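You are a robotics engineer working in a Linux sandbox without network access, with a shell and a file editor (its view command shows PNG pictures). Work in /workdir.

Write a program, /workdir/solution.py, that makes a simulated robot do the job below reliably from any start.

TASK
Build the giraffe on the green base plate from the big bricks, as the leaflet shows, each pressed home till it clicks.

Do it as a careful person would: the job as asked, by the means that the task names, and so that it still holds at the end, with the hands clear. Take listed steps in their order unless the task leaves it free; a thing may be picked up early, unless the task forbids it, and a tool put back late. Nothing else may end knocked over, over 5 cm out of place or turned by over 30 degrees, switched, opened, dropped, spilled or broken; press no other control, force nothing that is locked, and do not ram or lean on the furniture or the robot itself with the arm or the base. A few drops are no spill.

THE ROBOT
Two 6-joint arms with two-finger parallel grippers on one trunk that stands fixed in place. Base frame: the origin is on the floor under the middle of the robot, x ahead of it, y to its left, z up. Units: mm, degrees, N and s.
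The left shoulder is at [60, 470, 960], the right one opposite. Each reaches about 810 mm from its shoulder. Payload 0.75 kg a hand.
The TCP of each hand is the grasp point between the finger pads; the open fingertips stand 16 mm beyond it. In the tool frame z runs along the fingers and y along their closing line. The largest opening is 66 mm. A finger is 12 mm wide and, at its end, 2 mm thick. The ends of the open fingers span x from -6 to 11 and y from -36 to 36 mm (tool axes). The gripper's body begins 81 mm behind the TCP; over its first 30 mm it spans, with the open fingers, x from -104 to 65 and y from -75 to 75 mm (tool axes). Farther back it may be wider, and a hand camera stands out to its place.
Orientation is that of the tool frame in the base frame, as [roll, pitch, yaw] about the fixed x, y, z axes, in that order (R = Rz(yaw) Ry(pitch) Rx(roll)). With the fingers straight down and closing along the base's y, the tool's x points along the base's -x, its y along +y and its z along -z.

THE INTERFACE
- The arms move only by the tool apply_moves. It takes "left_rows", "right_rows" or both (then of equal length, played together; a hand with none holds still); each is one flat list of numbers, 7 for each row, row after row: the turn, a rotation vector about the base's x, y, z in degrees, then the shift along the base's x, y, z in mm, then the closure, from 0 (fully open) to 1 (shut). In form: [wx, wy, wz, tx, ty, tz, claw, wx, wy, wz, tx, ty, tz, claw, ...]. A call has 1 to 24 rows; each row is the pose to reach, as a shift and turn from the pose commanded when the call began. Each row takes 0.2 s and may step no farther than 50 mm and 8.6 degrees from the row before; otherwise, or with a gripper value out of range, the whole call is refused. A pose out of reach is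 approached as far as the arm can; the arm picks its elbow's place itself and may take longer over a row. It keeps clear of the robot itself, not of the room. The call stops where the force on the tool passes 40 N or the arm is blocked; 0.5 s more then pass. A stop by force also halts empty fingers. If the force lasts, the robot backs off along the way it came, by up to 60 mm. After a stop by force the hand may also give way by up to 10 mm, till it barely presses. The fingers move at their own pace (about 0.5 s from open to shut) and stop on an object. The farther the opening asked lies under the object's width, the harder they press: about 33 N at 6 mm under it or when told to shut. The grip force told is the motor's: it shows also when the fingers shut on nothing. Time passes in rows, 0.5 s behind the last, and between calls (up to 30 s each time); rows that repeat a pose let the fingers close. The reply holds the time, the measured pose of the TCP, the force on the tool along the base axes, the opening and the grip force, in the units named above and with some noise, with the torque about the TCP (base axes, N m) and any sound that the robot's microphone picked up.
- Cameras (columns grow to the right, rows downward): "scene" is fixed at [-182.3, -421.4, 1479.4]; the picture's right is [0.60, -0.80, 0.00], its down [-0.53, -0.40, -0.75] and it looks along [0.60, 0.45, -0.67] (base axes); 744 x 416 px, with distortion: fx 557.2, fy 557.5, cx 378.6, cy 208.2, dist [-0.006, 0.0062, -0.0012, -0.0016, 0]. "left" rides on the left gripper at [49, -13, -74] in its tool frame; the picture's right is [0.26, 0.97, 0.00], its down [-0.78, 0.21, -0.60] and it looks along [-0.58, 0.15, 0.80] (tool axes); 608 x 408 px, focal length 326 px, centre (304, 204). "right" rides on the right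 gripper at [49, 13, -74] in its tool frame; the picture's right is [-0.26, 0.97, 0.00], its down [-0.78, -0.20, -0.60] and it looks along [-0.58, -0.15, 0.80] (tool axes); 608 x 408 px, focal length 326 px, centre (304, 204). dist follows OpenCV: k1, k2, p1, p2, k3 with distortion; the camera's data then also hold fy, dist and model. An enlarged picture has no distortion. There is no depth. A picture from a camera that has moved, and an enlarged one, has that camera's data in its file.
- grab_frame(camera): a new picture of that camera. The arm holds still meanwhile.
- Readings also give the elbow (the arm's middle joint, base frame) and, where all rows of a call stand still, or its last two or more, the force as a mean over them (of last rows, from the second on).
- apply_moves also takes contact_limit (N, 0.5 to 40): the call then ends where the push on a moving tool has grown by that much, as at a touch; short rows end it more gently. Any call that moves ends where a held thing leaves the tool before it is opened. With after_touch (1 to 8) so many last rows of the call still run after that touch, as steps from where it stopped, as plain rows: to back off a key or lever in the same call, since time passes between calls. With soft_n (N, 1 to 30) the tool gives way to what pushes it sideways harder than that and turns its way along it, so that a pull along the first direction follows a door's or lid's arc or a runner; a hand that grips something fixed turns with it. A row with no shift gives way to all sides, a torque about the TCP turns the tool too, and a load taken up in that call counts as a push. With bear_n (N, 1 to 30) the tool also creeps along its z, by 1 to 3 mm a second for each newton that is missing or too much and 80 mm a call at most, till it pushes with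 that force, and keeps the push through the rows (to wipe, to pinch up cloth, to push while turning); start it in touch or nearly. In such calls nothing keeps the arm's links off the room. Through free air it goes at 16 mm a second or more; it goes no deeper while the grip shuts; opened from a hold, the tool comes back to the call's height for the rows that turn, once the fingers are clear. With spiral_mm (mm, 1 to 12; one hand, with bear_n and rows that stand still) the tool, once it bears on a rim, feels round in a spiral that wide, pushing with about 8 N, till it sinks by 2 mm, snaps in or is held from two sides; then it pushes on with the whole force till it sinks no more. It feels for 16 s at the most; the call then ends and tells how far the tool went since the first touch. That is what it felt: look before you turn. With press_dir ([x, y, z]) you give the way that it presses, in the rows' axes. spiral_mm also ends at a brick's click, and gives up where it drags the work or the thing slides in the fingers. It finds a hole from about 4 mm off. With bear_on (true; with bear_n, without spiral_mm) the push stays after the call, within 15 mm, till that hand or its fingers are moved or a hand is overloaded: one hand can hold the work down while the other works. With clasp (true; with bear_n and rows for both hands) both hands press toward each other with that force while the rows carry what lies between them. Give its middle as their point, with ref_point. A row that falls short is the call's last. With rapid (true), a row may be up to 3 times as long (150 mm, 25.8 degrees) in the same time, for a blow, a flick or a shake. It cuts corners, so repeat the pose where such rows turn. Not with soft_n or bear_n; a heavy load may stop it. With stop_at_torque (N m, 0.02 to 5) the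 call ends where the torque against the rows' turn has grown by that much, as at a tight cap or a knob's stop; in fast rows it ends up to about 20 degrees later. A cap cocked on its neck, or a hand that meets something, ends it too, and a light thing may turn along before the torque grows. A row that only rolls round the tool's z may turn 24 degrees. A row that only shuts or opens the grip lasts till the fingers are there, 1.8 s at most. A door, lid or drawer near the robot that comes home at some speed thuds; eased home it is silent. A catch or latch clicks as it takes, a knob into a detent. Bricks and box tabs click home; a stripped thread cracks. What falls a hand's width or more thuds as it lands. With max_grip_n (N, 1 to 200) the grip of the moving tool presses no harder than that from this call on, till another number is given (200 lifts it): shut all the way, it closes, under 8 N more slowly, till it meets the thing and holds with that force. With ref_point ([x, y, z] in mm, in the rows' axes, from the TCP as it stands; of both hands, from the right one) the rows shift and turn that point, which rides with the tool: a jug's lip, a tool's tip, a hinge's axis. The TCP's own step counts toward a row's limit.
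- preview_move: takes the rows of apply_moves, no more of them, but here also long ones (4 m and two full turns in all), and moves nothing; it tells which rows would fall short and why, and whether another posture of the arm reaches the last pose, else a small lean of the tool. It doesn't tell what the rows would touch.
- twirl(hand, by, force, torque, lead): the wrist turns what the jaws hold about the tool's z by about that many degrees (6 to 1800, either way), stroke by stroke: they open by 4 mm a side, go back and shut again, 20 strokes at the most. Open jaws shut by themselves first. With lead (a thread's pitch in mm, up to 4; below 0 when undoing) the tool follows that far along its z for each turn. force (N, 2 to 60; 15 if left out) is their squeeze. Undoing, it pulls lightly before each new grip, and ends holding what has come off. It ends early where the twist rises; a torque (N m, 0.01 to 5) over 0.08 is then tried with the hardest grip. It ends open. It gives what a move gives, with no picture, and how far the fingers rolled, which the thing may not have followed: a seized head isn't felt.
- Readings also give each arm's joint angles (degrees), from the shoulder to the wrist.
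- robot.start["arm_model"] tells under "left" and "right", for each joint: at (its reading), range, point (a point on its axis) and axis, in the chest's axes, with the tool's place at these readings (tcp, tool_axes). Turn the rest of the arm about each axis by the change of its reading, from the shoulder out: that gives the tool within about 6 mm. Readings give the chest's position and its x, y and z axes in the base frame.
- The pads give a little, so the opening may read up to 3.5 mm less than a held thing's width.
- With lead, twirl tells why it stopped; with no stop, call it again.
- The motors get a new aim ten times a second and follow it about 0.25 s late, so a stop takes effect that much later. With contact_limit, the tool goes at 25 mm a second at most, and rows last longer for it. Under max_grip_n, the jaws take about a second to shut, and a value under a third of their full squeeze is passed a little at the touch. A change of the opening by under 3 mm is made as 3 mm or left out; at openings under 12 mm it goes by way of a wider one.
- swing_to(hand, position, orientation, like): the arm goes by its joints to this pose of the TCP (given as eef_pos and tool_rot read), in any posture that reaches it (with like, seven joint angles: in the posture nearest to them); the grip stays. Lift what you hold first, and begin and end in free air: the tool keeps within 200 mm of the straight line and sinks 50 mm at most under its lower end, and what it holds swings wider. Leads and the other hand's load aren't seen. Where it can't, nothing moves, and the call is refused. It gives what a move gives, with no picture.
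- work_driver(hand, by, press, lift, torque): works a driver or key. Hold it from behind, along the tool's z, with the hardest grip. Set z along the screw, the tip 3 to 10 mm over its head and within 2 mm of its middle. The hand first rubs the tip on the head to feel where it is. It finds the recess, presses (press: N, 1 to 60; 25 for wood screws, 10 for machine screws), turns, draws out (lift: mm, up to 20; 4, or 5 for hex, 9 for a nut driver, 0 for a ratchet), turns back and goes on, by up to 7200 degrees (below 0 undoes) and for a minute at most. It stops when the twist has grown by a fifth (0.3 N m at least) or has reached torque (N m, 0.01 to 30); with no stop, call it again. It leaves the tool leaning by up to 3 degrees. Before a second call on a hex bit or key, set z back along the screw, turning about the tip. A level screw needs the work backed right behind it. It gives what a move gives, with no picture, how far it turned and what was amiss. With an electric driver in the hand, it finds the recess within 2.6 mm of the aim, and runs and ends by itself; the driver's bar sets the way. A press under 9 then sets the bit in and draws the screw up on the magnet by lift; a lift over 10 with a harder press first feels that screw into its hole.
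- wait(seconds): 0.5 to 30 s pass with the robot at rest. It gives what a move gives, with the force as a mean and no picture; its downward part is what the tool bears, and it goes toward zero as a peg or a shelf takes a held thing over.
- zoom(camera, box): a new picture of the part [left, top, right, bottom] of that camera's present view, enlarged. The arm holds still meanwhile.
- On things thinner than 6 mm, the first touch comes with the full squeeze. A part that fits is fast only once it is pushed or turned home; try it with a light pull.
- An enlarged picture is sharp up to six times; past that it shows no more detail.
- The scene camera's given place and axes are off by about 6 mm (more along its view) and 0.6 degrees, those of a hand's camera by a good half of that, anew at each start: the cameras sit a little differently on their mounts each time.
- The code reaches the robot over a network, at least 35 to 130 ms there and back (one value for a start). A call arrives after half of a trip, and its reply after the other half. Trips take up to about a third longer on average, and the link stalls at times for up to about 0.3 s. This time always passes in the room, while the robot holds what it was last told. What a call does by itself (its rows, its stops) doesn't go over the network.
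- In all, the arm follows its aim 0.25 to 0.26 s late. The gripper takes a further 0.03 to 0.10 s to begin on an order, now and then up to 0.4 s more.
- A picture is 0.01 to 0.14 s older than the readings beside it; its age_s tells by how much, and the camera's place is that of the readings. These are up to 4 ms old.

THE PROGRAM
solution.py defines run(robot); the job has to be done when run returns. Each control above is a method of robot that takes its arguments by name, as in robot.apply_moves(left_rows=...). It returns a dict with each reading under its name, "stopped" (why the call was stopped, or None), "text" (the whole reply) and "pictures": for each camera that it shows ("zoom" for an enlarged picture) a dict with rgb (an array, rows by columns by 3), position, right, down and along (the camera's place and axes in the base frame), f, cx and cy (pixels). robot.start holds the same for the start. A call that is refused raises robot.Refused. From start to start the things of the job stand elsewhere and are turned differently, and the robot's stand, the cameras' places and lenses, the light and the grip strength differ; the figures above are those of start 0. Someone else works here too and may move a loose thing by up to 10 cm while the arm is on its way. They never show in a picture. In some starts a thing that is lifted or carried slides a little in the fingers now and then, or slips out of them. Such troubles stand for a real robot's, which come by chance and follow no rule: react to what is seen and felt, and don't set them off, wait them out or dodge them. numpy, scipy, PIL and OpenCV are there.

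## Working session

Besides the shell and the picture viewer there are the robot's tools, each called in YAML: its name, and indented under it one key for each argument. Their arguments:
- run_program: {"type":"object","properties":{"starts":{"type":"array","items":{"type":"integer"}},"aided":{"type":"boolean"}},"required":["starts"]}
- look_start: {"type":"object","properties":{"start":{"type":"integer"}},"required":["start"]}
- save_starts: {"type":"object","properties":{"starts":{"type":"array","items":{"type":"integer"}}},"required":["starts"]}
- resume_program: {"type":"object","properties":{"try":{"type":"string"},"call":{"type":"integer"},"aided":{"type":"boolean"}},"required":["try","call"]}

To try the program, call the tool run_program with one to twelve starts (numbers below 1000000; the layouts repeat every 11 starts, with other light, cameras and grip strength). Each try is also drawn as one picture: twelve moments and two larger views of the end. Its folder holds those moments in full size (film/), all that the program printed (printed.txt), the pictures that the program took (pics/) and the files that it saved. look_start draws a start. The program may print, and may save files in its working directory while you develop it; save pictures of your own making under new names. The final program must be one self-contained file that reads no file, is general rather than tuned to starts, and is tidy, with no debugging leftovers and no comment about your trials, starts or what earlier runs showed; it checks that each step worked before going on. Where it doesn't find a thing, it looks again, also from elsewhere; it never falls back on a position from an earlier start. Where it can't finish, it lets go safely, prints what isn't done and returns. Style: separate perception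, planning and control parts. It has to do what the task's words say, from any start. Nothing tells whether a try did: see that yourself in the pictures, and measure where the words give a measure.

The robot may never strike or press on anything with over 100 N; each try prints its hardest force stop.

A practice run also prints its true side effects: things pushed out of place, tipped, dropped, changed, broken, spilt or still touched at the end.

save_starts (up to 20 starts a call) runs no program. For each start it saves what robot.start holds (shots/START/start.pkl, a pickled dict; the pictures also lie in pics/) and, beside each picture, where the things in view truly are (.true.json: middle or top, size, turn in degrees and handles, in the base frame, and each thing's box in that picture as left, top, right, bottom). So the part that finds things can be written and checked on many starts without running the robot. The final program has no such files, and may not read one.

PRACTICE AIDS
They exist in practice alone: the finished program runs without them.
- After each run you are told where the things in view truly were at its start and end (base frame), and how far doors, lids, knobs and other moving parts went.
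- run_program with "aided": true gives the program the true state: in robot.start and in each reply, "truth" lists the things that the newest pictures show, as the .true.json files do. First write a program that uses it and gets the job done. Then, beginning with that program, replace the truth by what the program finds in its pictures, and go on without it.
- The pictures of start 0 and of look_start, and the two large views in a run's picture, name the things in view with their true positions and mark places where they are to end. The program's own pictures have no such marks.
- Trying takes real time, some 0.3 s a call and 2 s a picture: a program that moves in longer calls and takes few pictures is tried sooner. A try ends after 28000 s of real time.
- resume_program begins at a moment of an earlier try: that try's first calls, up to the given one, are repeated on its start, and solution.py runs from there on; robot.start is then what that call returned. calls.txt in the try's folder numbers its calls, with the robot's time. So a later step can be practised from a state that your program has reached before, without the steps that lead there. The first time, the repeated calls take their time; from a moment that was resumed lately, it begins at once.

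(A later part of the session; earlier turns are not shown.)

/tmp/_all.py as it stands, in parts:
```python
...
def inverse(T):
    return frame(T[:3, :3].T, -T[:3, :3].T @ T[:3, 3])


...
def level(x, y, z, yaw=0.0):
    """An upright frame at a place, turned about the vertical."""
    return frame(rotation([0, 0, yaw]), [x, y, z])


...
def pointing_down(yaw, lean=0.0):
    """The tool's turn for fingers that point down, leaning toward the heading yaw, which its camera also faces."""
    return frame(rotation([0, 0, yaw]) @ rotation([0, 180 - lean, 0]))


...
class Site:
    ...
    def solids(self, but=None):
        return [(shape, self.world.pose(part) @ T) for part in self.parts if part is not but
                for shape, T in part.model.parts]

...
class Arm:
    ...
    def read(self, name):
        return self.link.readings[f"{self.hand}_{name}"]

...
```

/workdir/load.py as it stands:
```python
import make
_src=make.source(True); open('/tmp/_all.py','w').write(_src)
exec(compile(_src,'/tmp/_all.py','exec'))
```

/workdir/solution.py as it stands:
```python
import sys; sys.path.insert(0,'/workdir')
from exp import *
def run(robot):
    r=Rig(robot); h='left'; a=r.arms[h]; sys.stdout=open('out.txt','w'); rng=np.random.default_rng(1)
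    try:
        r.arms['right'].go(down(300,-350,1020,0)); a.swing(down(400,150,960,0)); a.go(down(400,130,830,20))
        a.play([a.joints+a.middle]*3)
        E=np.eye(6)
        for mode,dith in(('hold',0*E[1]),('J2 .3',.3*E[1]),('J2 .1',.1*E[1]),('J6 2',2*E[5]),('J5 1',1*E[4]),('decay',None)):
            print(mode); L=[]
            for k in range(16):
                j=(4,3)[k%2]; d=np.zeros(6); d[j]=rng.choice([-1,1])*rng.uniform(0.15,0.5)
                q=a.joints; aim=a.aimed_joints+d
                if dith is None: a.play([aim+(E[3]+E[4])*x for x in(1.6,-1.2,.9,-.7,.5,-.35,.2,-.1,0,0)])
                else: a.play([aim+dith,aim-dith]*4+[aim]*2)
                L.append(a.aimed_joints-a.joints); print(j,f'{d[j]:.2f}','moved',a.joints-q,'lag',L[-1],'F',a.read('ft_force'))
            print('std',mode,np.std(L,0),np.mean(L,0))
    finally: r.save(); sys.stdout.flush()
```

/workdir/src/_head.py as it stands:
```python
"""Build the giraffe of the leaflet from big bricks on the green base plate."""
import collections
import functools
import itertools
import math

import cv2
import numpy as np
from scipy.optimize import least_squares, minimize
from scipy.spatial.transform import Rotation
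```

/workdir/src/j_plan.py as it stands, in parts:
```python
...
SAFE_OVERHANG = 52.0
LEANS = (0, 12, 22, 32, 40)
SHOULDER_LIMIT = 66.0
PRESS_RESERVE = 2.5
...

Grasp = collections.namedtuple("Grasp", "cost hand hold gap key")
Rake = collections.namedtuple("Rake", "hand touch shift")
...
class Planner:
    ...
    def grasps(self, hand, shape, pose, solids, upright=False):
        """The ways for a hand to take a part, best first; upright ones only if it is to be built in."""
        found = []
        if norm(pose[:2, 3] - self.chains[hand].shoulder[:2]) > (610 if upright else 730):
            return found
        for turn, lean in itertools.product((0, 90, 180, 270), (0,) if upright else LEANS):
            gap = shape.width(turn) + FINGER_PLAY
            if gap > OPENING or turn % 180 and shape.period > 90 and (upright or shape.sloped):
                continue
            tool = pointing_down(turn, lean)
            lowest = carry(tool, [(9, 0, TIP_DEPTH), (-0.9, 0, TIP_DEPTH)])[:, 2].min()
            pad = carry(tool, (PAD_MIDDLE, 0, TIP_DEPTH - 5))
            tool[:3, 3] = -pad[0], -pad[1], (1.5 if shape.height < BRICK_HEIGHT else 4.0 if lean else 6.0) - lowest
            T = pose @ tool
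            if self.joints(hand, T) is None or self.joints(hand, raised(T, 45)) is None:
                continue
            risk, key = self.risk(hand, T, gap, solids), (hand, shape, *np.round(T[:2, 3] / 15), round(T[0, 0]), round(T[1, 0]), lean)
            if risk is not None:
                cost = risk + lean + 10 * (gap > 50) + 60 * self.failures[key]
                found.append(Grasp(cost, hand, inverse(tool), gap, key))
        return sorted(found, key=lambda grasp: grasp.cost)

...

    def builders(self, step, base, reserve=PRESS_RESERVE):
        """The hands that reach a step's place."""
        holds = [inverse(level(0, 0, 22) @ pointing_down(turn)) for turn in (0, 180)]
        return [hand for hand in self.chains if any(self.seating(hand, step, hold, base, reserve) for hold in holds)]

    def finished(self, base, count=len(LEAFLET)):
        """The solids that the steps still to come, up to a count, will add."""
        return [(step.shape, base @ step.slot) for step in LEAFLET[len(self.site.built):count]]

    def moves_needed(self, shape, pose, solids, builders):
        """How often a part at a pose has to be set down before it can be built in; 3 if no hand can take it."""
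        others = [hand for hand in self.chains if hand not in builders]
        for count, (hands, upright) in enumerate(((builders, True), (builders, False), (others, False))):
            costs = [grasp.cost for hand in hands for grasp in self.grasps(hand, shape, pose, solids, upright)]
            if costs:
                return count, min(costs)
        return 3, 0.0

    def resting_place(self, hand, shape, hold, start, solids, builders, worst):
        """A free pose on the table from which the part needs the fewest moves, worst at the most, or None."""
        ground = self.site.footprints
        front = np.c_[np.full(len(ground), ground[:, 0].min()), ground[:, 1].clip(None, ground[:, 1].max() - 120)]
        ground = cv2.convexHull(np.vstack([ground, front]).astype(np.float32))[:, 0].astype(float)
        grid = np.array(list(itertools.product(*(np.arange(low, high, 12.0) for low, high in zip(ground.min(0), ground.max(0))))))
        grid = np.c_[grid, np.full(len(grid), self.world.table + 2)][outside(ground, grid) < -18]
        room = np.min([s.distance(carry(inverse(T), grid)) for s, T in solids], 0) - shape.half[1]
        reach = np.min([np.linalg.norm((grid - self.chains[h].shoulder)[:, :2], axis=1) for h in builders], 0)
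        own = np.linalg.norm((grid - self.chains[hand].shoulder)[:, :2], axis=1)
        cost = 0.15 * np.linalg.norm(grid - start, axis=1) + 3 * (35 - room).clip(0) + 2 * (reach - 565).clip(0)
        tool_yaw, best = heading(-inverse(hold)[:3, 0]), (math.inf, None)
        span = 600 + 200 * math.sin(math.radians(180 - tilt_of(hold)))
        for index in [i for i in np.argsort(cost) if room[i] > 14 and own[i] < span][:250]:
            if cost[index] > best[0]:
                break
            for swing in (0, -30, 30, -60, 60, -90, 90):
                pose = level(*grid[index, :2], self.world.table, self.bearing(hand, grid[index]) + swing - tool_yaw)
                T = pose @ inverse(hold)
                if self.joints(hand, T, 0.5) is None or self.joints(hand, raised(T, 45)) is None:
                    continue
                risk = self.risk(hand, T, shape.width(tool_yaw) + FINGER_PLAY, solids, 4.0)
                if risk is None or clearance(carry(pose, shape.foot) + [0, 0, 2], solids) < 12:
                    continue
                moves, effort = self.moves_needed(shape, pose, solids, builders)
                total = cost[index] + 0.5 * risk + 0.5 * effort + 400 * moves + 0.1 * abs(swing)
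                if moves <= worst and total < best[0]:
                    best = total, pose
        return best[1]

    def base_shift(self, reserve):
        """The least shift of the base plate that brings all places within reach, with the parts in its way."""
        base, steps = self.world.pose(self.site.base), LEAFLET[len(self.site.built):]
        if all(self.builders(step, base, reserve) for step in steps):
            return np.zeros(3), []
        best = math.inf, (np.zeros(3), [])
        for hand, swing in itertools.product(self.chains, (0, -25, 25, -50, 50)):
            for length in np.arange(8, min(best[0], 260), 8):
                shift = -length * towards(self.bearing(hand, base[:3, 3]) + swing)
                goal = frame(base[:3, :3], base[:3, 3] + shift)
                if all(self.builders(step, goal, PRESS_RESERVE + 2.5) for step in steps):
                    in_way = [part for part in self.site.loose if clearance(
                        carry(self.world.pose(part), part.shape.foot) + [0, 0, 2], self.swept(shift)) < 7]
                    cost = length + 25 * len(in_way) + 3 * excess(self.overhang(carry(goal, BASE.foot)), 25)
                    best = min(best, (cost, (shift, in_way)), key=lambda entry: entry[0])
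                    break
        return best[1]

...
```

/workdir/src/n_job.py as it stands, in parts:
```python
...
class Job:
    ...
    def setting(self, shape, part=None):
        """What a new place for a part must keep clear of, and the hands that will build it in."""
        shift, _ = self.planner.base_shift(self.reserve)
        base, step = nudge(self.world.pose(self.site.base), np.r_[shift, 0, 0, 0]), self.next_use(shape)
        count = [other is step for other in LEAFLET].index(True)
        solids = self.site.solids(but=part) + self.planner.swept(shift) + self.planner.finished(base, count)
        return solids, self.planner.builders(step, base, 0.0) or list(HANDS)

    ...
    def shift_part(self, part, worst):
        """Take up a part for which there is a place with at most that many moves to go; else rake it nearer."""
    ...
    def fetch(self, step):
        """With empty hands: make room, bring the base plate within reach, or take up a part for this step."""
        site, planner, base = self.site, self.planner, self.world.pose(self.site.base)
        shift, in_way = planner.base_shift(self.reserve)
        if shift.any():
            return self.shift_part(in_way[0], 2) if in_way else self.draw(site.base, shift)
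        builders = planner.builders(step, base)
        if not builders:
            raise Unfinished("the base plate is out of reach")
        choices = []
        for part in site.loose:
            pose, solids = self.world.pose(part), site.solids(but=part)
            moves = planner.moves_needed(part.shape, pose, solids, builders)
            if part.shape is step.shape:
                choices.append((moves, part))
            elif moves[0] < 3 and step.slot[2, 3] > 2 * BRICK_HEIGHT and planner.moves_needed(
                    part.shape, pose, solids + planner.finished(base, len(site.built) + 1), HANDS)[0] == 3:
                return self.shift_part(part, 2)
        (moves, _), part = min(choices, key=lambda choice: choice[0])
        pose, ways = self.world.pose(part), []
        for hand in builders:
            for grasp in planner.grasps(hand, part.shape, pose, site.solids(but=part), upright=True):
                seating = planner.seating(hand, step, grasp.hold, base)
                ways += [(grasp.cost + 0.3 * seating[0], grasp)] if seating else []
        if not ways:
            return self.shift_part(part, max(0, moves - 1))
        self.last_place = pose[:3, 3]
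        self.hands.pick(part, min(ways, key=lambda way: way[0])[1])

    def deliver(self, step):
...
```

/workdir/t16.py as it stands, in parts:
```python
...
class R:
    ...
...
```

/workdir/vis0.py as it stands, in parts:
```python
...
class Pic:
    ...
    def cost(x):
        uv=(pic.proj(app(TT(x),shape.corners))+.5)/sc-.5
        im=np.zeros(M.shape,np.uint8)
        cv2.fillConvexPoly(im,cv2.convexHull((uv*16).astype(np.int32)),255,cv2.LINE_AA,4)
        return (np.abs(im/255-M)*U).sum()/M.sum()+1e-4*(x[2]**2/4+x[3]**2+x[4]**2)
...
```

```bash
        return min(d), (xmax+15+0.36*(low[:,2]-730)-low[:,0]).min() if len(low) else 999
    pos={h:H.rest_pose(h) for h in HANDS}; out=[]; worst=[999,999]
    def go(hand,G,gap=46):
        way=P.route(hand,pos[hand],G,gap); ch=w.chains[hand]; way=[ch.solve(pos[hand])]+way; pts=hand_points(hand,gap)
        passed=np.vstack([carry(ch.forward(a+s*(b-a)),pts) for a,b in zip(way,way[1:]) for s in np.linspace(0,1,12)])
        note(passed); pos[hand]=G; return round(max(ch.forward(q)[2,3] for q in way)-730)
    def note(pts):
        a=true_room(pts); worst[0]=min(worst[0],a[0]); worst[1]=min(worst[1],a[1]); return np.round(a)
    def travel(hand,G):
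        if H.busy and H.busy!=hand: go(H.busy,H.rest_pose(H.busy))
        H.busy=hand; return go(hand,G)
    def pick(part,g):
        T=w.pose(part)@inverse(g.hold); z=travel(g.hand,T@level(0,0,-53)); a=note(carry(T,hand_points(g.hand,round(g.gap))))
        out.append(f"pick {part.shape.name[:10]} {g.hand[0]} l{g.key[-1]} c{g.cost:.0f} room{a}"); site.forget(part); site.load=Load(g.hand,part.shape,g.hold); pos[g.hand]=raised(T,45)
    def set_down(pose):
        l=site.load; z=travel(l.hand,raised(pose@inverse(l.hold),45)); p=Part(l.shape); w.put(p,pose); site.load=None; site.add(p); out[-1]+=f" -> z{z} {pose[:2,3].round()}"
    def seat(step,turn):
        l=site.load; T=w.pose(site.base)@step.slot@level(0,0,0,turn)@inverse(l.hold); z=travel(l.hand,raised(T,26)); site.load=None; q=w.chains[l.hand].solve(T); out[-1]+=f" -> z{z} SEAT q{q[[1,2,5]].round()}"
    def rake(part,k):
        travel(k.hand,raised(k.touch,30)); w.put(part,nudge(w.pose(part),np.r_[k.shift,0,0,0])); out.append(f"rake {part.shape.name} {k.hand} {k.shift.round()} lean {180-tilt_of(k.touch):.0f}")
    H.pick,H.set_down,H.seat,H.rake=pick,set_down,seat,rake
    job.observe=lambda h,p:True; job.finish=lambda h,s,c:site.attach(s); job.survey=lambda:None
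    Arm.pose=property(lambda s:pos[s.hand])
    t0=time.time(); res='ok'
    try: job.build()
    except Exception as e: res=repr(e); 
    print('layout',i,res,'missing',[s.name for s in +site.missing()],'actions',len(out),'worst',np.round(worst),f'{time.time()-t0:.0f}s')
    if verbose: print('  '+'\n  '.join(out))
if __name__=='__main__':
    for i in sys.argv[2:]: sim(int(i),sys.argv[1]=='v')
E
python t16.py v 1 5 8
```

```text
layout 1 ok missing [] actions 15 worst [20. 12.] 4s
  pick brown 2x2  l l0 c0 room[152.  38.] -> z67 SEAT q[40. 89.  6.]
  pick brown 2x2  r l0 c15 room[403. 178.] -> z67 [359.  -8.]
  pick brown 2x2  l l0 c0 room[297. 159.] -> z67 SEAT q[40. 90. -2.]
  pick yellow 2x2 r l0 c0 room[354.  54.] -> z74 SEAT q[56. 54. 36.]
  pick yellow 2x2 l l0 c0 room[68. 87.] -> z74 SEAT q[38. 90. -2.]
  pick yellow 2x6 l l0 c0 room[57. 58.] -> z93 SEAT q[ 35.  91. -88.]
  pick orange slo l l12 c12 room[273.  84.] -> z112 SEAT q[ 33.  90. -97.]
  pick orange 2x2 l l0 c0 room[139.  76.] -> z112 SEAT q[33. 90. 87.]
  pick yellow 2x2 r l0 c8 room[450.  22.] -> z67 [359.  -8.]
  pick yellow 2x2 l l0 c0 room[260. 159.] -> z131 SEAT q[32. 88. -2.]
  pick orange 2x2 r l0 c0 room[395.  12.] -> z67 [359.  -8.]
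  pick orange 2x2 l l0 c0 room[302. 158.] -> z150 SEAT q[30. 87. -2.]
  pick yellow 2x3 r l22 c32 room[323.  16.] -> z67 [431.  52.]
  pick yellow 2x3 l l0 c0 room[225.  66.] -> z177 SEAT q[28. 87. 86.]
  pick brown 2x2  l l0 c15 room[22. 97.] -> z184 SEAT q[27. 86. 87.]
layout 5 ok missing [] actions 17 worst [15. -2.] 45s
  pick brown 2x2  r l0 c0 room[298. 184.] -> z67 [ 369. -121.]
  rake green base plate right [-61. -20.  -0.] lean 12
  pick brown 2x2  r l0 c0 room[328. 192.] -> z67 SEAT q[61. 48.  2.]
  pick brown 2x2  l l22 c31 room[29. 65.] -> z87 [357. -97.]
  pick brown 2x2  r l0 c0 room[329. 186.] -> z74 SEAT q[61. 47. -4.]
  pick yellow 2x2 r l0 c0 room[382.  24.] -> z74 SEAT q[59. 48.  2.]
  pick yellow 2x2 r l0 c16 room[445.  14.] -> z74 SEAT q[59. 47. -4.]
  pick yellow 2x6 l l22 c45 room[85. -2.] -> z112 [ 369. -109.]
  pick yellow 2x6 r l0 c0 room[316. 200.] -> z93 SEAT q[56. 49. 88.]
  pick orange slo r l0 c0 room[420.  69.] -> z112 SEAT q[ 55.  48. -88.]
  pick orange 2x2 r l0 c0 room[356. 126.] -> z112 SEAT q[55. 47. 85.]
  pick yellow 2x2 l l12 c12 room[129.  82.] -> z142 [356. -73.]
  pick yellow 2x2 r l0 c8 room[274. 212.] -> z142 SEAT q[55. 44. -4.]
  pick orange 2x2 r l0 c8 room[230. 211.] -> z150 SEAT q[54. 42. -4.]
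  pick yellow 2x3 r l0 c14 room[398. 209.] -> z170 SEAT q[53. 41. 84.]
  pick brown 2x2  l l0 c0 room[ 79. 131.] -> z63 [356.  11.]
  pick brown 2x2  r l0 c0 room[219. 186.] -> z184 SEAT q[52. 39. 85.]
layout 8 Unfinished('the orange sloped brick could not be put on') missing [] actions 27 worst [16. 50.] 5s
  pick brown 2x2  l l0 c0 room[ 16. 189.] -> z74 SEAT q[41. 89.  9.]
  pick brown 2x2  l l0 c0 room[330. 239.] -> z67 SEAT q[51. 67.  8.]
  pick yellow 2x2 l l0 c0 room[ 96. 161.] -> z74 SEAT q[38. 89.  9.]
  pick yellow 2x2 l l40 c40 room[280.  50.] -> z87 [563. 219.]
  pick yellow 2x2 l l0 c0 room[135.  76.] -> z74 SEAT q[49. 67.  8.]
  pick yellow 2x6 l l0 c0 room[ 53. 101.] -> z93 SEAT q[41. 78.  9.]
  rake orange sloped brick left [-25.  16.  -0.] lean 12
  pick orange slo l l12 c37 room[233.  82.] -> z67 [551. 219.]
  pick orange slo l l0 c0 room[157.  62.] -> z67 [551. 219.]
  pick orange slo l l0 c0 room[157.  62.] -> z67 [551. 219.]
  pick orange slo l l0 c0 room[157.  62.] -> z67 [551. 219.]
  pick orange slo l l0 c0 room[157.  62.] -> z67 [551. 219.]
  pick orange slo l l0 c0 room[157.  62.] -> z67 [551. 219.]
  pick orange slo l l0 c0 room[157.  62.] -> z67 [551. 219.]
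  pick orange slo l l0 c0 room[157.  62.] -> z67 [551. 219.]
  pick orange slo l l0 c0 room[157.  62.] -> z67 [551. 219.]
  pick orange slo l l0 c0 room[157.  62.] -> z67 [551. 219.]
  pick orange slo l l0 c0 room[157.  62.] -> z67 [551. 219.]
  pick orange slo l l0 c0 room[157.  62.] -> z67 [551. 219.]
  pick orange slo l l0 c0 room[157.  62.] -> z67 [551. 219.]
  pick orange slo l l0 c0 room[157.  62.] -> z67 [551. 219.]
  pick orange slo l l0 c0 room[157.  62.] -> z67 [551. 219.]
  pick orange slo l l0 c0 room[157.  62.] -> z67 [551. 219.]
  pick orange slo l l0 c0 room[157.  62.] -> z67 [551. 219.]
  pick orange slo l l0 c0 room[157.  62.] -> z67 [551. 219.]
  pick orange slo l l0 c0 room[157.  62.] -> z67 [551. 219.]
  pick orange slo l l0 c0 room[157.  62.]
```

```bash
cd /workdir && python - <<'E'
s=open('src/j_plan.py').read()
s=s.replace('LEANS = (0, 12, 22, 32, 40)','LEANS = (0, 15, 24, 32, 40)')
s=s.replace('"Grasp", "cost hand hold gap key"','"Grasp", "cost hand turn hold gap key"').replace('Grasp(cost, hand, inverse(tool), gap, key)','Grasp(cost, hand, turn, inverse(tool), gap, key)')
a=s.index('    def builders('); b=s.index('    def finished(')
s=s[:a]+'''    def builders(self, step, base, reserve=PRESS_RESERVE):
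        """The (hand, turn) of the upright grasps with which a step's place can be reached."""
        turns = np.arange(0, step.shape.period, 180)
        ways = [(hand, turn) for hand in self.chains for turn in turns
                if self.seating(hand, step, inverse(level(0, 0, 22) @ pointing_down(turn)), base, reserve)]
        return [(hand, turn + more) for hand, turn in ways for more in np.arange(0, 360, step.shape.period)]

'''+s[b:]
a=s.index('    def moves_needed('); b=s.index('    def resting_place(')
s=s[:a]+'''    def direct_grasps(self, shape, pose, solids, builders):
        return [grasp for hand in dict(builders) for grasp in self.grasps(hand, shape, pose, solids, upright=True)
                if (hand, grasp.turn) in builders]

    def moves_needed(self, shape, pose, solids, builders):
        """How often a part at a pose has to be set down before it can be built in (3: no hand can take it), and a cost."""
        for count in range(3):
            hands = [hand for hand in self.chains if (hand in dict(builders)) == (count == 1)]
            grasps = ([grasp for hand in hands for grasp in self.grasps(hand, shape, pose, solids)] if count
                      else self.direct_grasps(shape, pose, solids, builders))
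            if grasps:
                return count, min(grasp.cost for grasp in grasps)
        return 3, 0.0

'''+s[b:]
s=s.replace('for h in builders], 0)','for h in dict(builders) or self.chains], 0)')
s=s.replace('for swing in (0, -30, 30, -60, 60, -90, 90):','for swing in (0, -30, 30, -60, 60, -90, 90, -135, 135):')
s=s.replace('''        base, steps = self.world.pose(self.site.base), LEAFLET[len(self.site.built):]
        if all(self.builders(step, base, reserve) for step in steps):
            return np.zeros(3), []
''','''        base, steps = self.world.pose(self.site.base), LEAFLET[len(self.site.built):]
        if all(self.builders(step, base, reserve) for step in steps):
            return np.zeros(3), []
''')
open('src/j_plan.py','w').write(s)
s=open('src/n_job.py').read()
s=s.replace('self.planner.builders(step, base, 0.0) or list(HANDS)','self.planner.builders(step, base)')
s=s.replace('''            moves = planner.moves_needed(part.shape, pose, solids, builders)
            if part.shape is step.shape:
                choices.append((moves, part))
            elif moves[0] < 3 and step.slot[2, 3] > 2 * BRICK_HEIGHT and planner.moves_needed(
                    part.shape, pose, solids + planner.finished(base, len(site.built) + 1), HANDS)[0] == 3:
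                return self.shift_part(part, 2)
        (moves, _), part = min(choices, key=lambda choice: choice[0])
        pose, ways = self.world.pose(part), []
        for hand in builders:
            for grasp in planner.grasps(hand, part.shape, pose, site.solids(but=part), upright=True):
                seating = planner.seating(hand, step, grasp.hold, base)
                ways += [(grasp.cost + 0.3 * seating[0], grasp)] if seating else []
        if not ways:
            return self.shift_part(part, max(0, moves - 1))
        self.last_place = pose[:3, 3]
        self.hands.pick(part, min(ways, key=lambda way: way[0])[1])
''','''            if part.shape is step.shape:
                choices.append((planner.moves_needed(part.shape, pose, solids, builders), part))
            elif (planner.moves_needed(part.shape, pose, solids + planner.finished(base, len(site.built) + 1), [])[0]
                  > planner.moves_needed(part.shape, pose, solids, [])[0]):
                return self.shift_part(part, 2)
        (moves, _), part = min(choices, key=lambda choice: choice[0])
        if moves:
            return self.shift_part(part, moves - 1)
        pose = self.world.pose(part)
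        self.last_place = pose[:3, 3]
        self.hands.pick(part, min(planner.direct_grasps(part.shape, pose, site.solids(but=part), builders), key=lambda g: g.cost))
''')
open('src/n_job.py','w').write(s)
E
(python t16.py q 0 1 2 3 4 6 > /tmp/a.txt &  python t16.py q 5 7 8 9 10 > /tmp/b.txt; wait); cat /tmp/a.txt /tmp/b.txt; python t16.py v 8
```

```text
layout 0 ok missing [] actions 12 worst [30. -3.] 6s
layout 1 ok missing [] actions 16 worst [20. 12.] 6s
layout 2 ok missing [] actions 18 worst [16.  2.] 9s
layout 3 ok missing [] actions 18 worst [17. -0.] 8s
layout 4 ok missing [] actions 15 worst [50. -4.] 14s
layout 6 ok missing [] actions 16 worst [28. 20.] 6s
layout 5 ok missing [] actions 17 worst [14. -2.] 56s
layout 7 ok missing [] actions 15 worst [29. -9.] 7s
layout 8 ok missing [] actions 19 worst [13. 44.] 7s
layout 9 ok missing [] actions 17 worst [45. 15.] 9s
layout 10 ok missing [] actions 17 worst [16. -1.] 7s
layout 8 ok missing [] actions 19 worst [13. 44.] 7s
  pick brown 2x2  l l0 c0 room[ 16. 189.] -> z74 SEAT q[41. 89.  9.]
  pick brown 2x2  l l0 c0 room[330. 239.] -> z67 SEAT q[51. 67.  8.]
  pick yellow 2x2 l l0 c0 room[110. 191.] -> z74 SEAT q[38. 89.  9.]
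  pick yellow 2x2 l l40 c40 room[280.  50.] -> z87 [563. 219.]
  pick yellow 2x2 l l0 c0 room[135.  76.] -> z74 SEAT q[49. 67.  8.]
  pick yellow 2x6 l l0 c0 room[ 53. 101.] -> z93 SEAT q[41. 78.  9.]
  rake orange sloped brick left [-25.  16.  -0.] lean 15
  pick orange slo l l15 c42 room[229.  80.] -> z67 [551. 219.]
  pick orange slo l l0 c0 room[135.  88.] -> z112 SEAT q[34. 88.  9.]
  pick orange 2x2 l l0 c0 room[114. 280.] -> z142 SEAT q[46. 66.  8.]
  pick yellow 2x2 r l15 c15 room[432. 124.] -> z67 [419.  39.]
  pick yellow 2x2 l l0 c0 room[314. 218.] -> z131 SEAT q[44. 65.  8.]
  pick orange 2x2 r l0 c6 room[444. 181.] -> z67 [383.  15.]
  pick orange 2x2 l l0 c0 room[337. 255.] -> z150 SEAT q[43. 64.  8.]
  rake yellow 2x3 brick right [-24. -18.  -0.] lean 46
  rake yellow 2x3 brick right [-24. -18.  -0.] lean 32
  pick yellow 2x3 r l32 c192 room[494.  61.] -> z67 [419.  51.]
  pick yellow 2x3 l l0 c0 room[327. 235.] -> z177 SEAT q[44. 59.  8.]
  pick brown 2x2  l l0 c11 room[ 13. 260.] -> z184 SEAT q[41. 61.  8.]
```

```bash
cd /workdir && ls && wc -l src/* && cat make.py dbg.py
```

```text
__pycache__
dbg.py
devlib.py
exp.py
exp_place1.py
load.py
make.py
mont.py
pics
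runs
shots
solution.py
src
start0
t1.py
t10.py
t11.py
t12.py
t13.py
t14.py
t15.py
t16.py
t2.py
t3.py
t4.py
t5.py
t6.py
t7.py
t8.py
t9.py
vis0.py
   12 src/_head.py
   70 src/a_geom.py
  112 src/b_shape.py
  183 src/c_fit.py
  141 src/d_find.py
   85 src/f_kin.py
   91 src/g_map.py
  117 src/h_eye.py
  137 src/i_scout.py
  251 src/j_plan.py
  156 src/k_arm.py
  264 src/m_work.py
  200 src/n_job.py
 1819 total
import glob,sys,re
def source(debug):
    parts=[open(f).read().strip('\n') for f in ['/workdir/src/_head.py']+sorted(glob.glob('/workdir/src/[a-z]_*.py'))]
    s='\n\n\n'.join(parts)+'\n'
    if debug: return s+'\n\n'+open('/workdir/dbg.py').read()
    return ''.join(l for l in s.splitlines(True) if not l.rstrip().endswith('#dbg'))
if __name__=='__main__': open('/workdir/solution.py','w').write(source('final' not in sys.argv))
# development hooks, appended to the program for practice runs only
import sys as _sys, pickle as _pickle, atexit as _atexit, time as _time, os as _os
np.set_printoptions(linewidth=200,suppress=True,precision=2)
_D={'log':[],'n':0,'truth':{},'out':None,'t':0,'pic':0}
def log(*a):
    if _D['out']: print(f"[{len(_D['log'])}]",*a,file=_D['out'],flush=True)
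_print=print
def print(*a,**k):
    _print(*a,**k)
    if not k: log('PRINT',*a)
def shape_of(name):
    if 'base' in name: return BASE
    if 'building' in name: return CAP
    if 'sloped' in name: return RUMP
    if 'six' in name: return BODY
    if 'three' in name: return HEAD
    if 'brick' in name: return {'b':BROWN,'y':YELLOW,'o':ORANGE}[name[0]]
def begin(robot):
    _D['out']=open('out.txt','w'); _D['t']=_time.time(); record('start',{},robot.start); _D['log'].clear(); _D['start']={k:v for k,v in robot.start.items()}
    _atexit.register(end)
def end():
    log('real time',round(_time.time()-_D['t']),'cpu',round(_time.process_time())); _pickle.dump((_D['start'],_D['log']),open('log.pkl','wb'))
def record(name,kw,r):
    _D['log'].append((name,kw,{k:v for k,v in r.items() if k!='pictures'}))
    if r.get('truth') and r.get('pictures'): _D['truth']=r['truth']
    if name in('apply_moves','swing_to'):
        ex=[l for l in r['text'].split('\n') if not l.startswith(('left','right','t:','chest','stops so far'))]
        if ex or r['stopped']: log('   !!',r['stopped'],ex)
def truth(shape,pose):
    L=[t for t in _D['truth'] if shape_of(t['name']) is shape]
    if not L: return ''
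    t=min(L,key=lambda t:norm(pose[:2,3]-t['centre'][:2]))
    return f"err {pose[:2,3]-t['centre'][:2]} {wrap(heading(pose[:,0])-t['yaw']-180*shape.sloped,shape.period):.1f}"
def draw(view,model,pose,img=None,col=(255,0,255),others=()):
    img=view.rgb.copy() if img is None else img
    if pose is None: return img
    idx=model.visible(view,pose,others)
    for u,v in view.project(carry(pose,model.points[idx])): img[int(round(v)),int(round(u))]=col
    return img
def dump(shot,items,tag=''):
    if not _D['out']: return
    img=shot.view.rgb.copy()
    for m,P,o in items: img=draw(shot.view,m,P,img,others=o)
    _os.makedirs('v',exist_ok=True); cv2.imwrite(f"v/{len(_D['log']):04d}{tag}.jpg",img[...,::-1],[cv2.IMWRITE_JPEG_QUALITY,90])
```

```bash
cd /workdir && cat src/_head.py src/a_geom.py src/b_shape.py src/c_fit.py
```

```text
"""Build the giraffe of the leaflet from big bricks on the green base plate."""
import collections
import functools
import itertools
import math

import cv2
import numpy as np
from scipy.optimize import least_squares, minimize
from scipy.spatial.transform import Rotation


# ---------------------------------------------------------------- geometry

def frame(R=None, p=None):
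    T = np.eye(4)
    if R is not None:
        T[:3, :3] = R
    if p is not None:
        T[:3, 3] = p
    return T


def inverse(T):
    return frame(T[:3, :3].T, -T[:3, :3].T @ T[:3, 3])


def rotation(vector):
    return Rotation.from_rotvec(vector, degrees=True).as_matrix()


def rotvec(R):
    return Rotation.from_matrix(R).as_rotvec(degrees=True)


def level(x, y, z, yaw=0.0):
    """An upright frame at a place, turned about the vertical."""
    return frame(rotation([0, 0, yaw]), [x, y, z])


def carry(T, points):
    return np.asarray(points, float) @ T[:3, :3].T + T[:3, 3]


def nudge(T, step):
    """Shift a frame by step[:3] and turn it about its own origin by step[3:]."""
    return frame(rotation(step[3:]) @ T[:3, :3], T[:3, 3] + step[:3])


def raised(T, height):
    return frame(T[:3, :3], T[:3, 3] + [0, 0, height])


def pointing_down(yaw, lean=0.0):
    """The tool's turn for fingers that point down, leaning toward the heading yaw, which its camera also faces."""
    return frame(rotation([0, 0, yaw]) @ rotation([0, 180 - lean, 0]))


def difference(A, B):
    """The step that takes frame B to frame A."""
    return np.concatenate([A[:3, 3] - B[:3, 3], rotvec(A[:3, :3] @ B[:3, :3].T)])


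def wrap(angle, period=360.0):
    return (angle + period / 2) % period - period / 2


def heading(vector):
    return math.degrees(math.atan2(vector[1], vector[0]))


def towards(angle):
    return np.array([math.cos(math.radians(angle)), math.sin(math.radians(angle)), 0.0])


def tilt_of(T):
    return math.degrees(math.acos(np.clip(T[2, 2], -1, 1)))


def norm(vector):
    return float(np.linalg.norm(vector))

# ---------------------------------------------------------------- the parts

PITCH = 16.0
BRICK_HEIGHT = 19.2
PLATE_HEIGHT = 6.4
STUD_HEIGHT = 4.4
STUD_RADIUS = 4.6
STUD_BORE = 2.87
SIDE_PLAY = 0.45
SLOPE_TOE = 6.6


class Shape:
    """A building part: origin in the middle of its foot, x along its length."""

    def __init__(self, name, colour, length, width, height, sloped=False):
        self.name, self.colour, self.height, self.sloped = name, colour, height, sloped
        a, b = (length * PITCH - SIDE_PLAY) / 2, (width * PITCH - SIDE_PLAY) / 2
        self.half = np.array([a, b])
        self.radius = math.hypot(a, b)
        self.period = 360.0 if sloped else 90.0 if length == width else 180.0
        self.studs = np.array([((i - (length - 1) / 2) * PITCH, (j - (width - 1) / 2) * PITCH)
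                               for i in range(int(sloped), length) for j in range(width)])
        profile = [(-a, 0), (a, 0), (a, height)]
        profile += [(0, height), (-a, SLOPE_TOE)] if sloped else [(-a, height)]
        self.corners = np.array([(x, y, z) for x, z in profile for y in (-b, b)], float)
        planes, edges = [[0, 1, 0, b], [0, -1, 0, b]], []
        for (x0, z0), (x1, z1) in zip(profile, profile[1:] + profile[:1]):
            normal = np.array([z1 - z0, 0, x0 - x1]) / math.hypot(x1 - x0, z1 - z0)
            planes.append([*normal, normal @ [x0, 0, z0]])
            edges += [((x0, -b, z0), (x0, b, z0))] + [((x0, y, z0), (x1, y, z1)) for y in (-b, b)]
        self.planes = np.array(planes)
        self._sample(edges)
        ring = np.array([towards(angle)[:2] for angle in range(0, 360, 45)]) * STUD_RADIUS
        tops = (self.studs[:, None] + ring[None]).reshape(-1, 2)
        self.hull = np.vstack([self.corners, np.c_[tops, np.full(len(tops), height + STUD_HEIGHT)]])
        self.foot = np.array([(x, y, 0) for x in np.linspace(-a, a, length + 1) for y in np.linspace(-b, b, width + 1)])

    def _sample(self, edges):
        """Points along all edges and stud rims; each stud and piece of edge is one group."""
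        points, tangents, groups = [], [], []
        for number, centre in enumerate(self.studs):
            top = self.height + STUD_HEIGHT
            for radius, z, count in ((STUD_RADIUS, top, 16), (STUD_BORE, top, 16), (STUD_RADIUS, self.height, 16)):
                for angle in (np.arange(count) + 0.5) * 360 / count:
                    points.append(radius * towards(angle) + [*centre, z])
                    tangents.append(towards(angle + 90))
                    groups.append(number)
        number = len(self.studs)
        for start, end in edges:
            start, end = np.array(start, float), np.array(end, float)
            pieces = max(1, round(norm(end - start) / PITCH))
            count = max(4, round(norm(end - start) / pieces))
            for i in range(pieces * count):
                points.append(start + (i + 0.5) / (pieces * count) * (end - start))
                tangents.append((end - start) / norm(end - start))
                groups.append(number + i // count)
            number += pieces
        self.points, self.tangents, self.groups = np.array(points), np.array(tangents), np.array(groups)

    def width(self, turn):
        """The width between fingers that are turned by a number of right angles from its y axis."""
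        return 2 * self.half[1 - round(turn / 90) % 2]

    def distance(self, points):
        """How far points of its own frame lie from the box round it (below zero inside)."""
        top = (self.height + STUD_HEIGHT) / 2
        beyond = np.abs(points - [0, 0, top]) - [*self.half, top]
        return np.linalg.norm(beyond.clip(0), axis=-1) + beyond.max(-1).clip(None, 0)

    def hides(self, points, eye, margin=-0.04, studs=True):
        """Which points (own frame) lie behind this part as seen from the eye."""
        rays = eye - points
        room = self.planes[:, 3] + margin - points @ self.planes[:, :3].T
        rate = rays @ self.planes[:, :3].T
        reach = room / np.where(np.abs(rate) < 1e-9, 1e-9, rate)
        hidden = np.where(rate < 0, reach, 0).max(1).clip(0) < np.where(rate >= 0, reach, 1).min(1).clip(None, 1)
        if studs:
            rise = np.where(np.abs(rays[:, 2]) < 1e-9, 1e-9, rays[:, 2])
            ends = (np.array([[self.height], [self.height + STUD_HEIGHT + margin]]) - points[:, 2]) / rise
            low, high = ends.min(0).clip(0), ends.max(0)
            open_ = np.nonzero((high > low) & ~hidden)[0]
            if len(open_):
                offset, ray = self.studs[None] - points[open_, None, :2], rays[open_, None, :2]
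                along = ((offset * ray).sum(2) / ((ray * ray).sum(2) + 1e-12)).clip(low[open_, None], high[open_, None])
                miss = ((offset - along[..., None] * ray) ** 2).sum(2)
                hidden[open_] = (miss < (STUD_RADIUS + margin) ** 2).any(1)
        return hidden


BASE = Shape("green base plate", "green", 8, 6, PLATE_HEIGHT)
BROWN = Shape("brown 2x2 brick", "brown", 2, 2, BRICK_HEIGHT)
YELLOW = Shape("yellow 2x2 brick", "yellow", 2, 2, BRICK_HEIGHT)
ORANGE = Shape("orange 2x2 brick", "orange", 2, 2, BRICK_HEIGHT)
BODY = Shape("yellow 2x6 brick", "yellow", 6, 2, BRICK_HEIGHT)
HEAD = Shape("yellow 2x3 brick", "yellow", 3, 2, BRICK_HEIGHT)
RUMP = Shape("orange sloped brick", "orange", 2, 2, BRICK_HEIGHT, sloped=True)
CAP = Shape("brown 2x2 plate", "brown", 2, 2, PLATE_HEIGHT)
SHAPES = (BASE, BROWN, YELLOW, ORANGE, BODY, HEAD, RUMP, CAP)

Step = collections.namedtuple("Step", "shape slot spots")


def step_at(shape, x, layer, spots=(0,)):
    """A part's place on the base plate, and the spots of its top over what carries it."""
    return Step(shape, level(x, 0, PLATE_HEIGHT + layer * BRICK_HEIGHT), [(spot, 0, shape.height) for spot in spots])


LEAFLET = (step_at(BROWN, -32, 0), step_at(BROWN, 32, 0), step_at(YELLOW, -32, 1), step_at(YELLOW, 32, 1),
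           step_at(BODY, 0, 2, (-32, 32)), step_at(RUMP, -32, 3, (6,)), step_at(ORANGE, 32, 3), step_at(YELLOW, 32, 4),
           step_at(ORANGE, 32, 5), step_at(HEAD, 40, 6, (-8,)), step_at(CAP, 32, 7))

# ---------------------------------------------------------------- perception: pictures and model fits

class View:
    """One picture with its pinhole model; poses given to it are in the camera's frame."""

    def __init__(self, picture):
        self.rgb = np.asarray(picture["rgb"])
        self.height, self.width = self.rgb.shape[:2]
        self.f = float(picture["f"])
        self.centre = np.array([picture["cx"], picture["cy"]], float) - 0.5
        u, _, vt = np.linalg.svd(np.array([picture["right"], picture["down"], picture["along"]], float).T)
        self.told = frame(u @ vt, picture["position"])
        self.blocked = np.zeros((self.height, self.width), bool)
        self._levels = {}

    def project(self, points):
        return points[..., :2] / np.maximum(points[..., 2:], 1.0) * self.f + self.centre

    def rays(self, pixels):
        flat = (np.asarray(pixels, float) - self.centre) / self.f
        return np.concatenate([flat, np.ones(flat.shape[:-1] + (1,))], -1)

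    def layer(self, blur):
        """Smoothed picture, its edge directions (doubled angle) and its noise."""
        blur = max(0.7, round(blur * 4) / 4)
        if blur not in self._levels:
            image = cv2.GaussianBlur(np.sqrt(self.rgb.astype(np.float32) + 12) * 20, (0, 0), blur)
            gx, gy = (cv2.Sobel(image, cv2.CV_32F, *order, ksize=3, scale=0.125) for order in ((1, 0), (0, 1)))
            xx, yy, xy = (gx * gx).sum(2), (gy * gy).sum(2), (gx * gy).sum(2)
            noise = max(math.sqrt(np.percentile((xx + yy)[::3, ::3], 40)), 0.5 / blur)
            power = xx + yy + (3 * noise) ** 2
            self._levels[blur] = image, np.dstack([(xx - yy) / power, 2 * xy / power]), noise
        return self._levels[blur]


class Model:
    """Parts fixed to each other, as (shape, pose) pairs in a common frame."""

    def __init__(self, parts):
        self.parts = list(parts)
        self.points = np.vstack([carry(T, s.points) for s, T in self.parts])
        self.tangents = np.vstack([s.tangents @ T[:3, :3].T for s, T in self.parts])
        self.groups = np.concatenate([s.groups + 1000 * i for i, (s, _) in enumerate(self.parts)])
        self.on_stud = np.concatenate([s.groups < len(s.studs) for s, _ in self.parts])
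        self.owner = self.groups // 1000

    def visible(self, view, pose, others=()):
        """Indices of the edge points in sight; others are (shape, pose in the camera) that may hide some."""
        seen = carry(pose, self.points)
        pixels = view.project(seen)
        keep = np.nonzero((seen[:, 2] > 15) & (pixels > 3).all(1)
                          & (pixels < [view.width - 4, view.height - 4]).all(1))[0]
        keep = keep[~view.blocked[pixels[keep, 1].astype(int), pixels[keep, 0].astype(int)]]
        for shape, T, margin in [(s, pose @ T, -0.04) for s, T in self.parts] + [(s, T, 0.8) for s, T in others]:
            back = inverse(T)
            keep = keep[~shape.hides(carry(back, seen[keep]), back[:3, 3], margin)]
        return keep


@functools.lru_cache(None)
def model_of(shape):
    return Model([(shape, np.eye(4))])


class Trace:
    """The visible edge points of a model as they fall into a picture."""

    def __init__(self, view, model, pose, index):
        self.view, self.index, self.pose = view, index, pose
        self.points = carry(pose, model.points[index])
        self.pixels = view.project(self.points)
        along = view.project(self.points + 0.1 * model.tangents[index] @ pose[:3, :3].T) - self.pixels
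        self.along = along / (np.linalg.norm(along, axis=1, keepdims=True) + 1e-9)
        self.across = self.along[:, ::-1] * [-1, 1]
        self.doubled = np.c_[self.across[:, 0] ** 2 - self.across[:, 1] ** 2, 2 * self.across.prod(1)]
        self.scale = view.f / np.median(self.points[:, 2])

    def jacobian(self, rows, directions):
        """Pixel motion of some points along given directions for a step of the pose."""
        points = self.points[rows]
        pull = np.c_[directions, -(directions * points[:, :2]).sum(1) / points[:, 2]] * self.view.f / points[:, 2:]
        return np.c_[pull, np.radians(np.cross(points - self.pose[:3, 3], pull))]

    def agreement(self, blur, rows=slice(None), shifts=None):
        """How well the picture's edges run along the model's, for each point (and pixel shift)."""
        field = self.view.layer(blur)[1]
        grid = self.pixels[rows, None] + (np.zeros((1, 1, 2)) if shifts is None else shifts)
        return (sample(field, grid) * self.doubled[rows, None]).sum(2)


def sample(image, grid):
    grid = grid.astype(np.float32)
    return cv2.remap(image, grid[..., 0], grid[..., 1], cv2.INTER_LINEAR, borderMode=cv2.BORDER_REPLICATE)


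def robust_step(jacobian, offsets, weights, widths, prior, pulled):
    """Pose step that explains most offsets; prior is an information matrix about the step `pulled`."""
    step = np.zeros(6)
    for width in widths:
        trust = weights / (1 + ((offsets - jacobian @ step) / width) ** 2) ** 2 / widths[-1] ** 2
        information = jacobian.T @ (jacobian * trust[:, None]) + prior
        step = np.linalg.solve(information, jacobian.T @ (trust * offsets) + prior @ pulled)
    return step, information


def match_groups(trace, model, span):
    """Shift each stud and each piece of edge by itself, up to span mm, onto the picture."""
    blur = max(0.7, 0.3 * trace.scale)
    count = int(np.clip(span * trace.scale / blur, 2, 14))
    steps = np.arange(-count, count + 1) * span * trace.scale / count
    square = np.stack(np.meshgrid(steps, steps), -1).reshape(-1, 2)
    groups = model.groups[trace.index]
    rows, directions, offsets, weights = [], [], [], []
    for group in np.unique(groups):
        members = np.nonzero(groups == group)[0]
        stud = model.on_stud[trace.index[members[0]]]
        if len(members) < (20 if stud else 5):
            continue
        middle = members[len(members) // 2]
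        shifts = square if stud else steps[:, None] * trace.across[middle]
        score = trace.agreement(blur, members, shifts[None]).mean(0)
        nearness = 1 - 0.3 * (shifts ** 2).sum(1) / steps[-1] ** 2
        best = np.argmax(score * nearness)
        close = (np.linalg.norm(shifts - shifts[best], axis=1) < 0.8 * trace.scale + steps[1] - steps[0])
        share = np.clip(score - 0.85 * score[best], 0, None) * close
        if score[best] < 0.2:
            continue
        shift = share @ shifts / share.sum()
        for direction in np.eye(2) if stud else [trace.across[middle]]:
            rows.append(members[np.argmax(trace.points[members] @ trace.pose[:3, 2])] if stud else middle)
            directions.append(direction)
            offsets.append(shift @ direction)
            weights.append(score[best] * (1.0 if stud else 0.6))
    if len(rows) < 4:
        return None
    return trace.jacobian(rows, np.array(directions)), np.array(offsets), np.array(weights)


def match_points(trace, span):
    """The nearest picture edge across each model point, to a fraction of a pixel."""
    image, _, noise = trace.view.layer(0.15 * trace.scale)
    count = max(2, round(span * trace.scale))
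    steps = np.arange(-count - 2, count + 3)
    line = trace.pixels[:, None] + steps[None, :, None] * trace.across[:, None]
    profile = sum(sample(image, line + side * trace.scale * trace.along[:, None]) for side in (-0.4, 0, 0.4)) / 3
    slope = np.linalg.norm(profile[:, 2:] - profile[:, :-2], axis=2) / 2
    before, here, after = slope[:, :-2], slope[:, 1:-1], slope[:, 2:]
    merit = np.where((here >= before) & (here > after), np.minimum(here, 8 * noise), 0)
    merit = merit * np.exp(-0.5 * (steps[2:-2] / (0.7 * count)) ** 2)
    pick = np.arange(len(merit)), merit.argmax(1)
    bend = np.minimum(before[pick] - 2 * here[pick] + after[pick], -1e-6)
    found = merit[pick] > 0
    offsets = np.where(found, steps[2:-2][pick[1]] + 0.5 * (before[pick] - after[pick]) / bend, 0)
    return offsets, found * np.clip((here[pick] / noise - 1) / 3, 0, 1)


Fit = collections.namedtuple("Fit", "pose score count information")
NO_FIT = Fit(None, 0.0, 0, None)


def fit_model(view, model, pose, spans=(4.0, 2.0), doubt=(5.0, 3.0), others=()):
    """Refine a pose in the camera's frame: first by whole studs and edges, then point by point."""
    prior = np.diag(np.repeat(1 / np.square(doubt), 3))
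    first = pose
    for span, coarse in [(s, True) for s in spans] + [(s, False) for s in (0.8, 0.6, 0.5, 0.5)]:
        index = model.visible(view, pose, others)
        if len(index) < 25:
            return NO_FIT
        trace = Trace(view, model, pose, index)
        if coarse:
            matches = match_groups(trace, model, span)
            if matches is None:
                return NO_FIT
            widths = np.geomspace(span, 0.4, 8) * trace.scale
        else:
            offsets, weights = match_points(trace, span)
            matches = trace.jacobian(slice(None), trace.across), offsets, 0.25 * weights
            widths = np.geomspace(0.5, 0.2, 4) * max(trace.scale, 2.5)
        step, information = robust_step(*matches, widths, prior, difference(first, pose))
        pose = nudge(pose, step)
    trace = Trace(view, model, pose, index)
    return Fit(pose, float(trace.agreement(0.2 * trace.scale).mean()), len(index), information)
```

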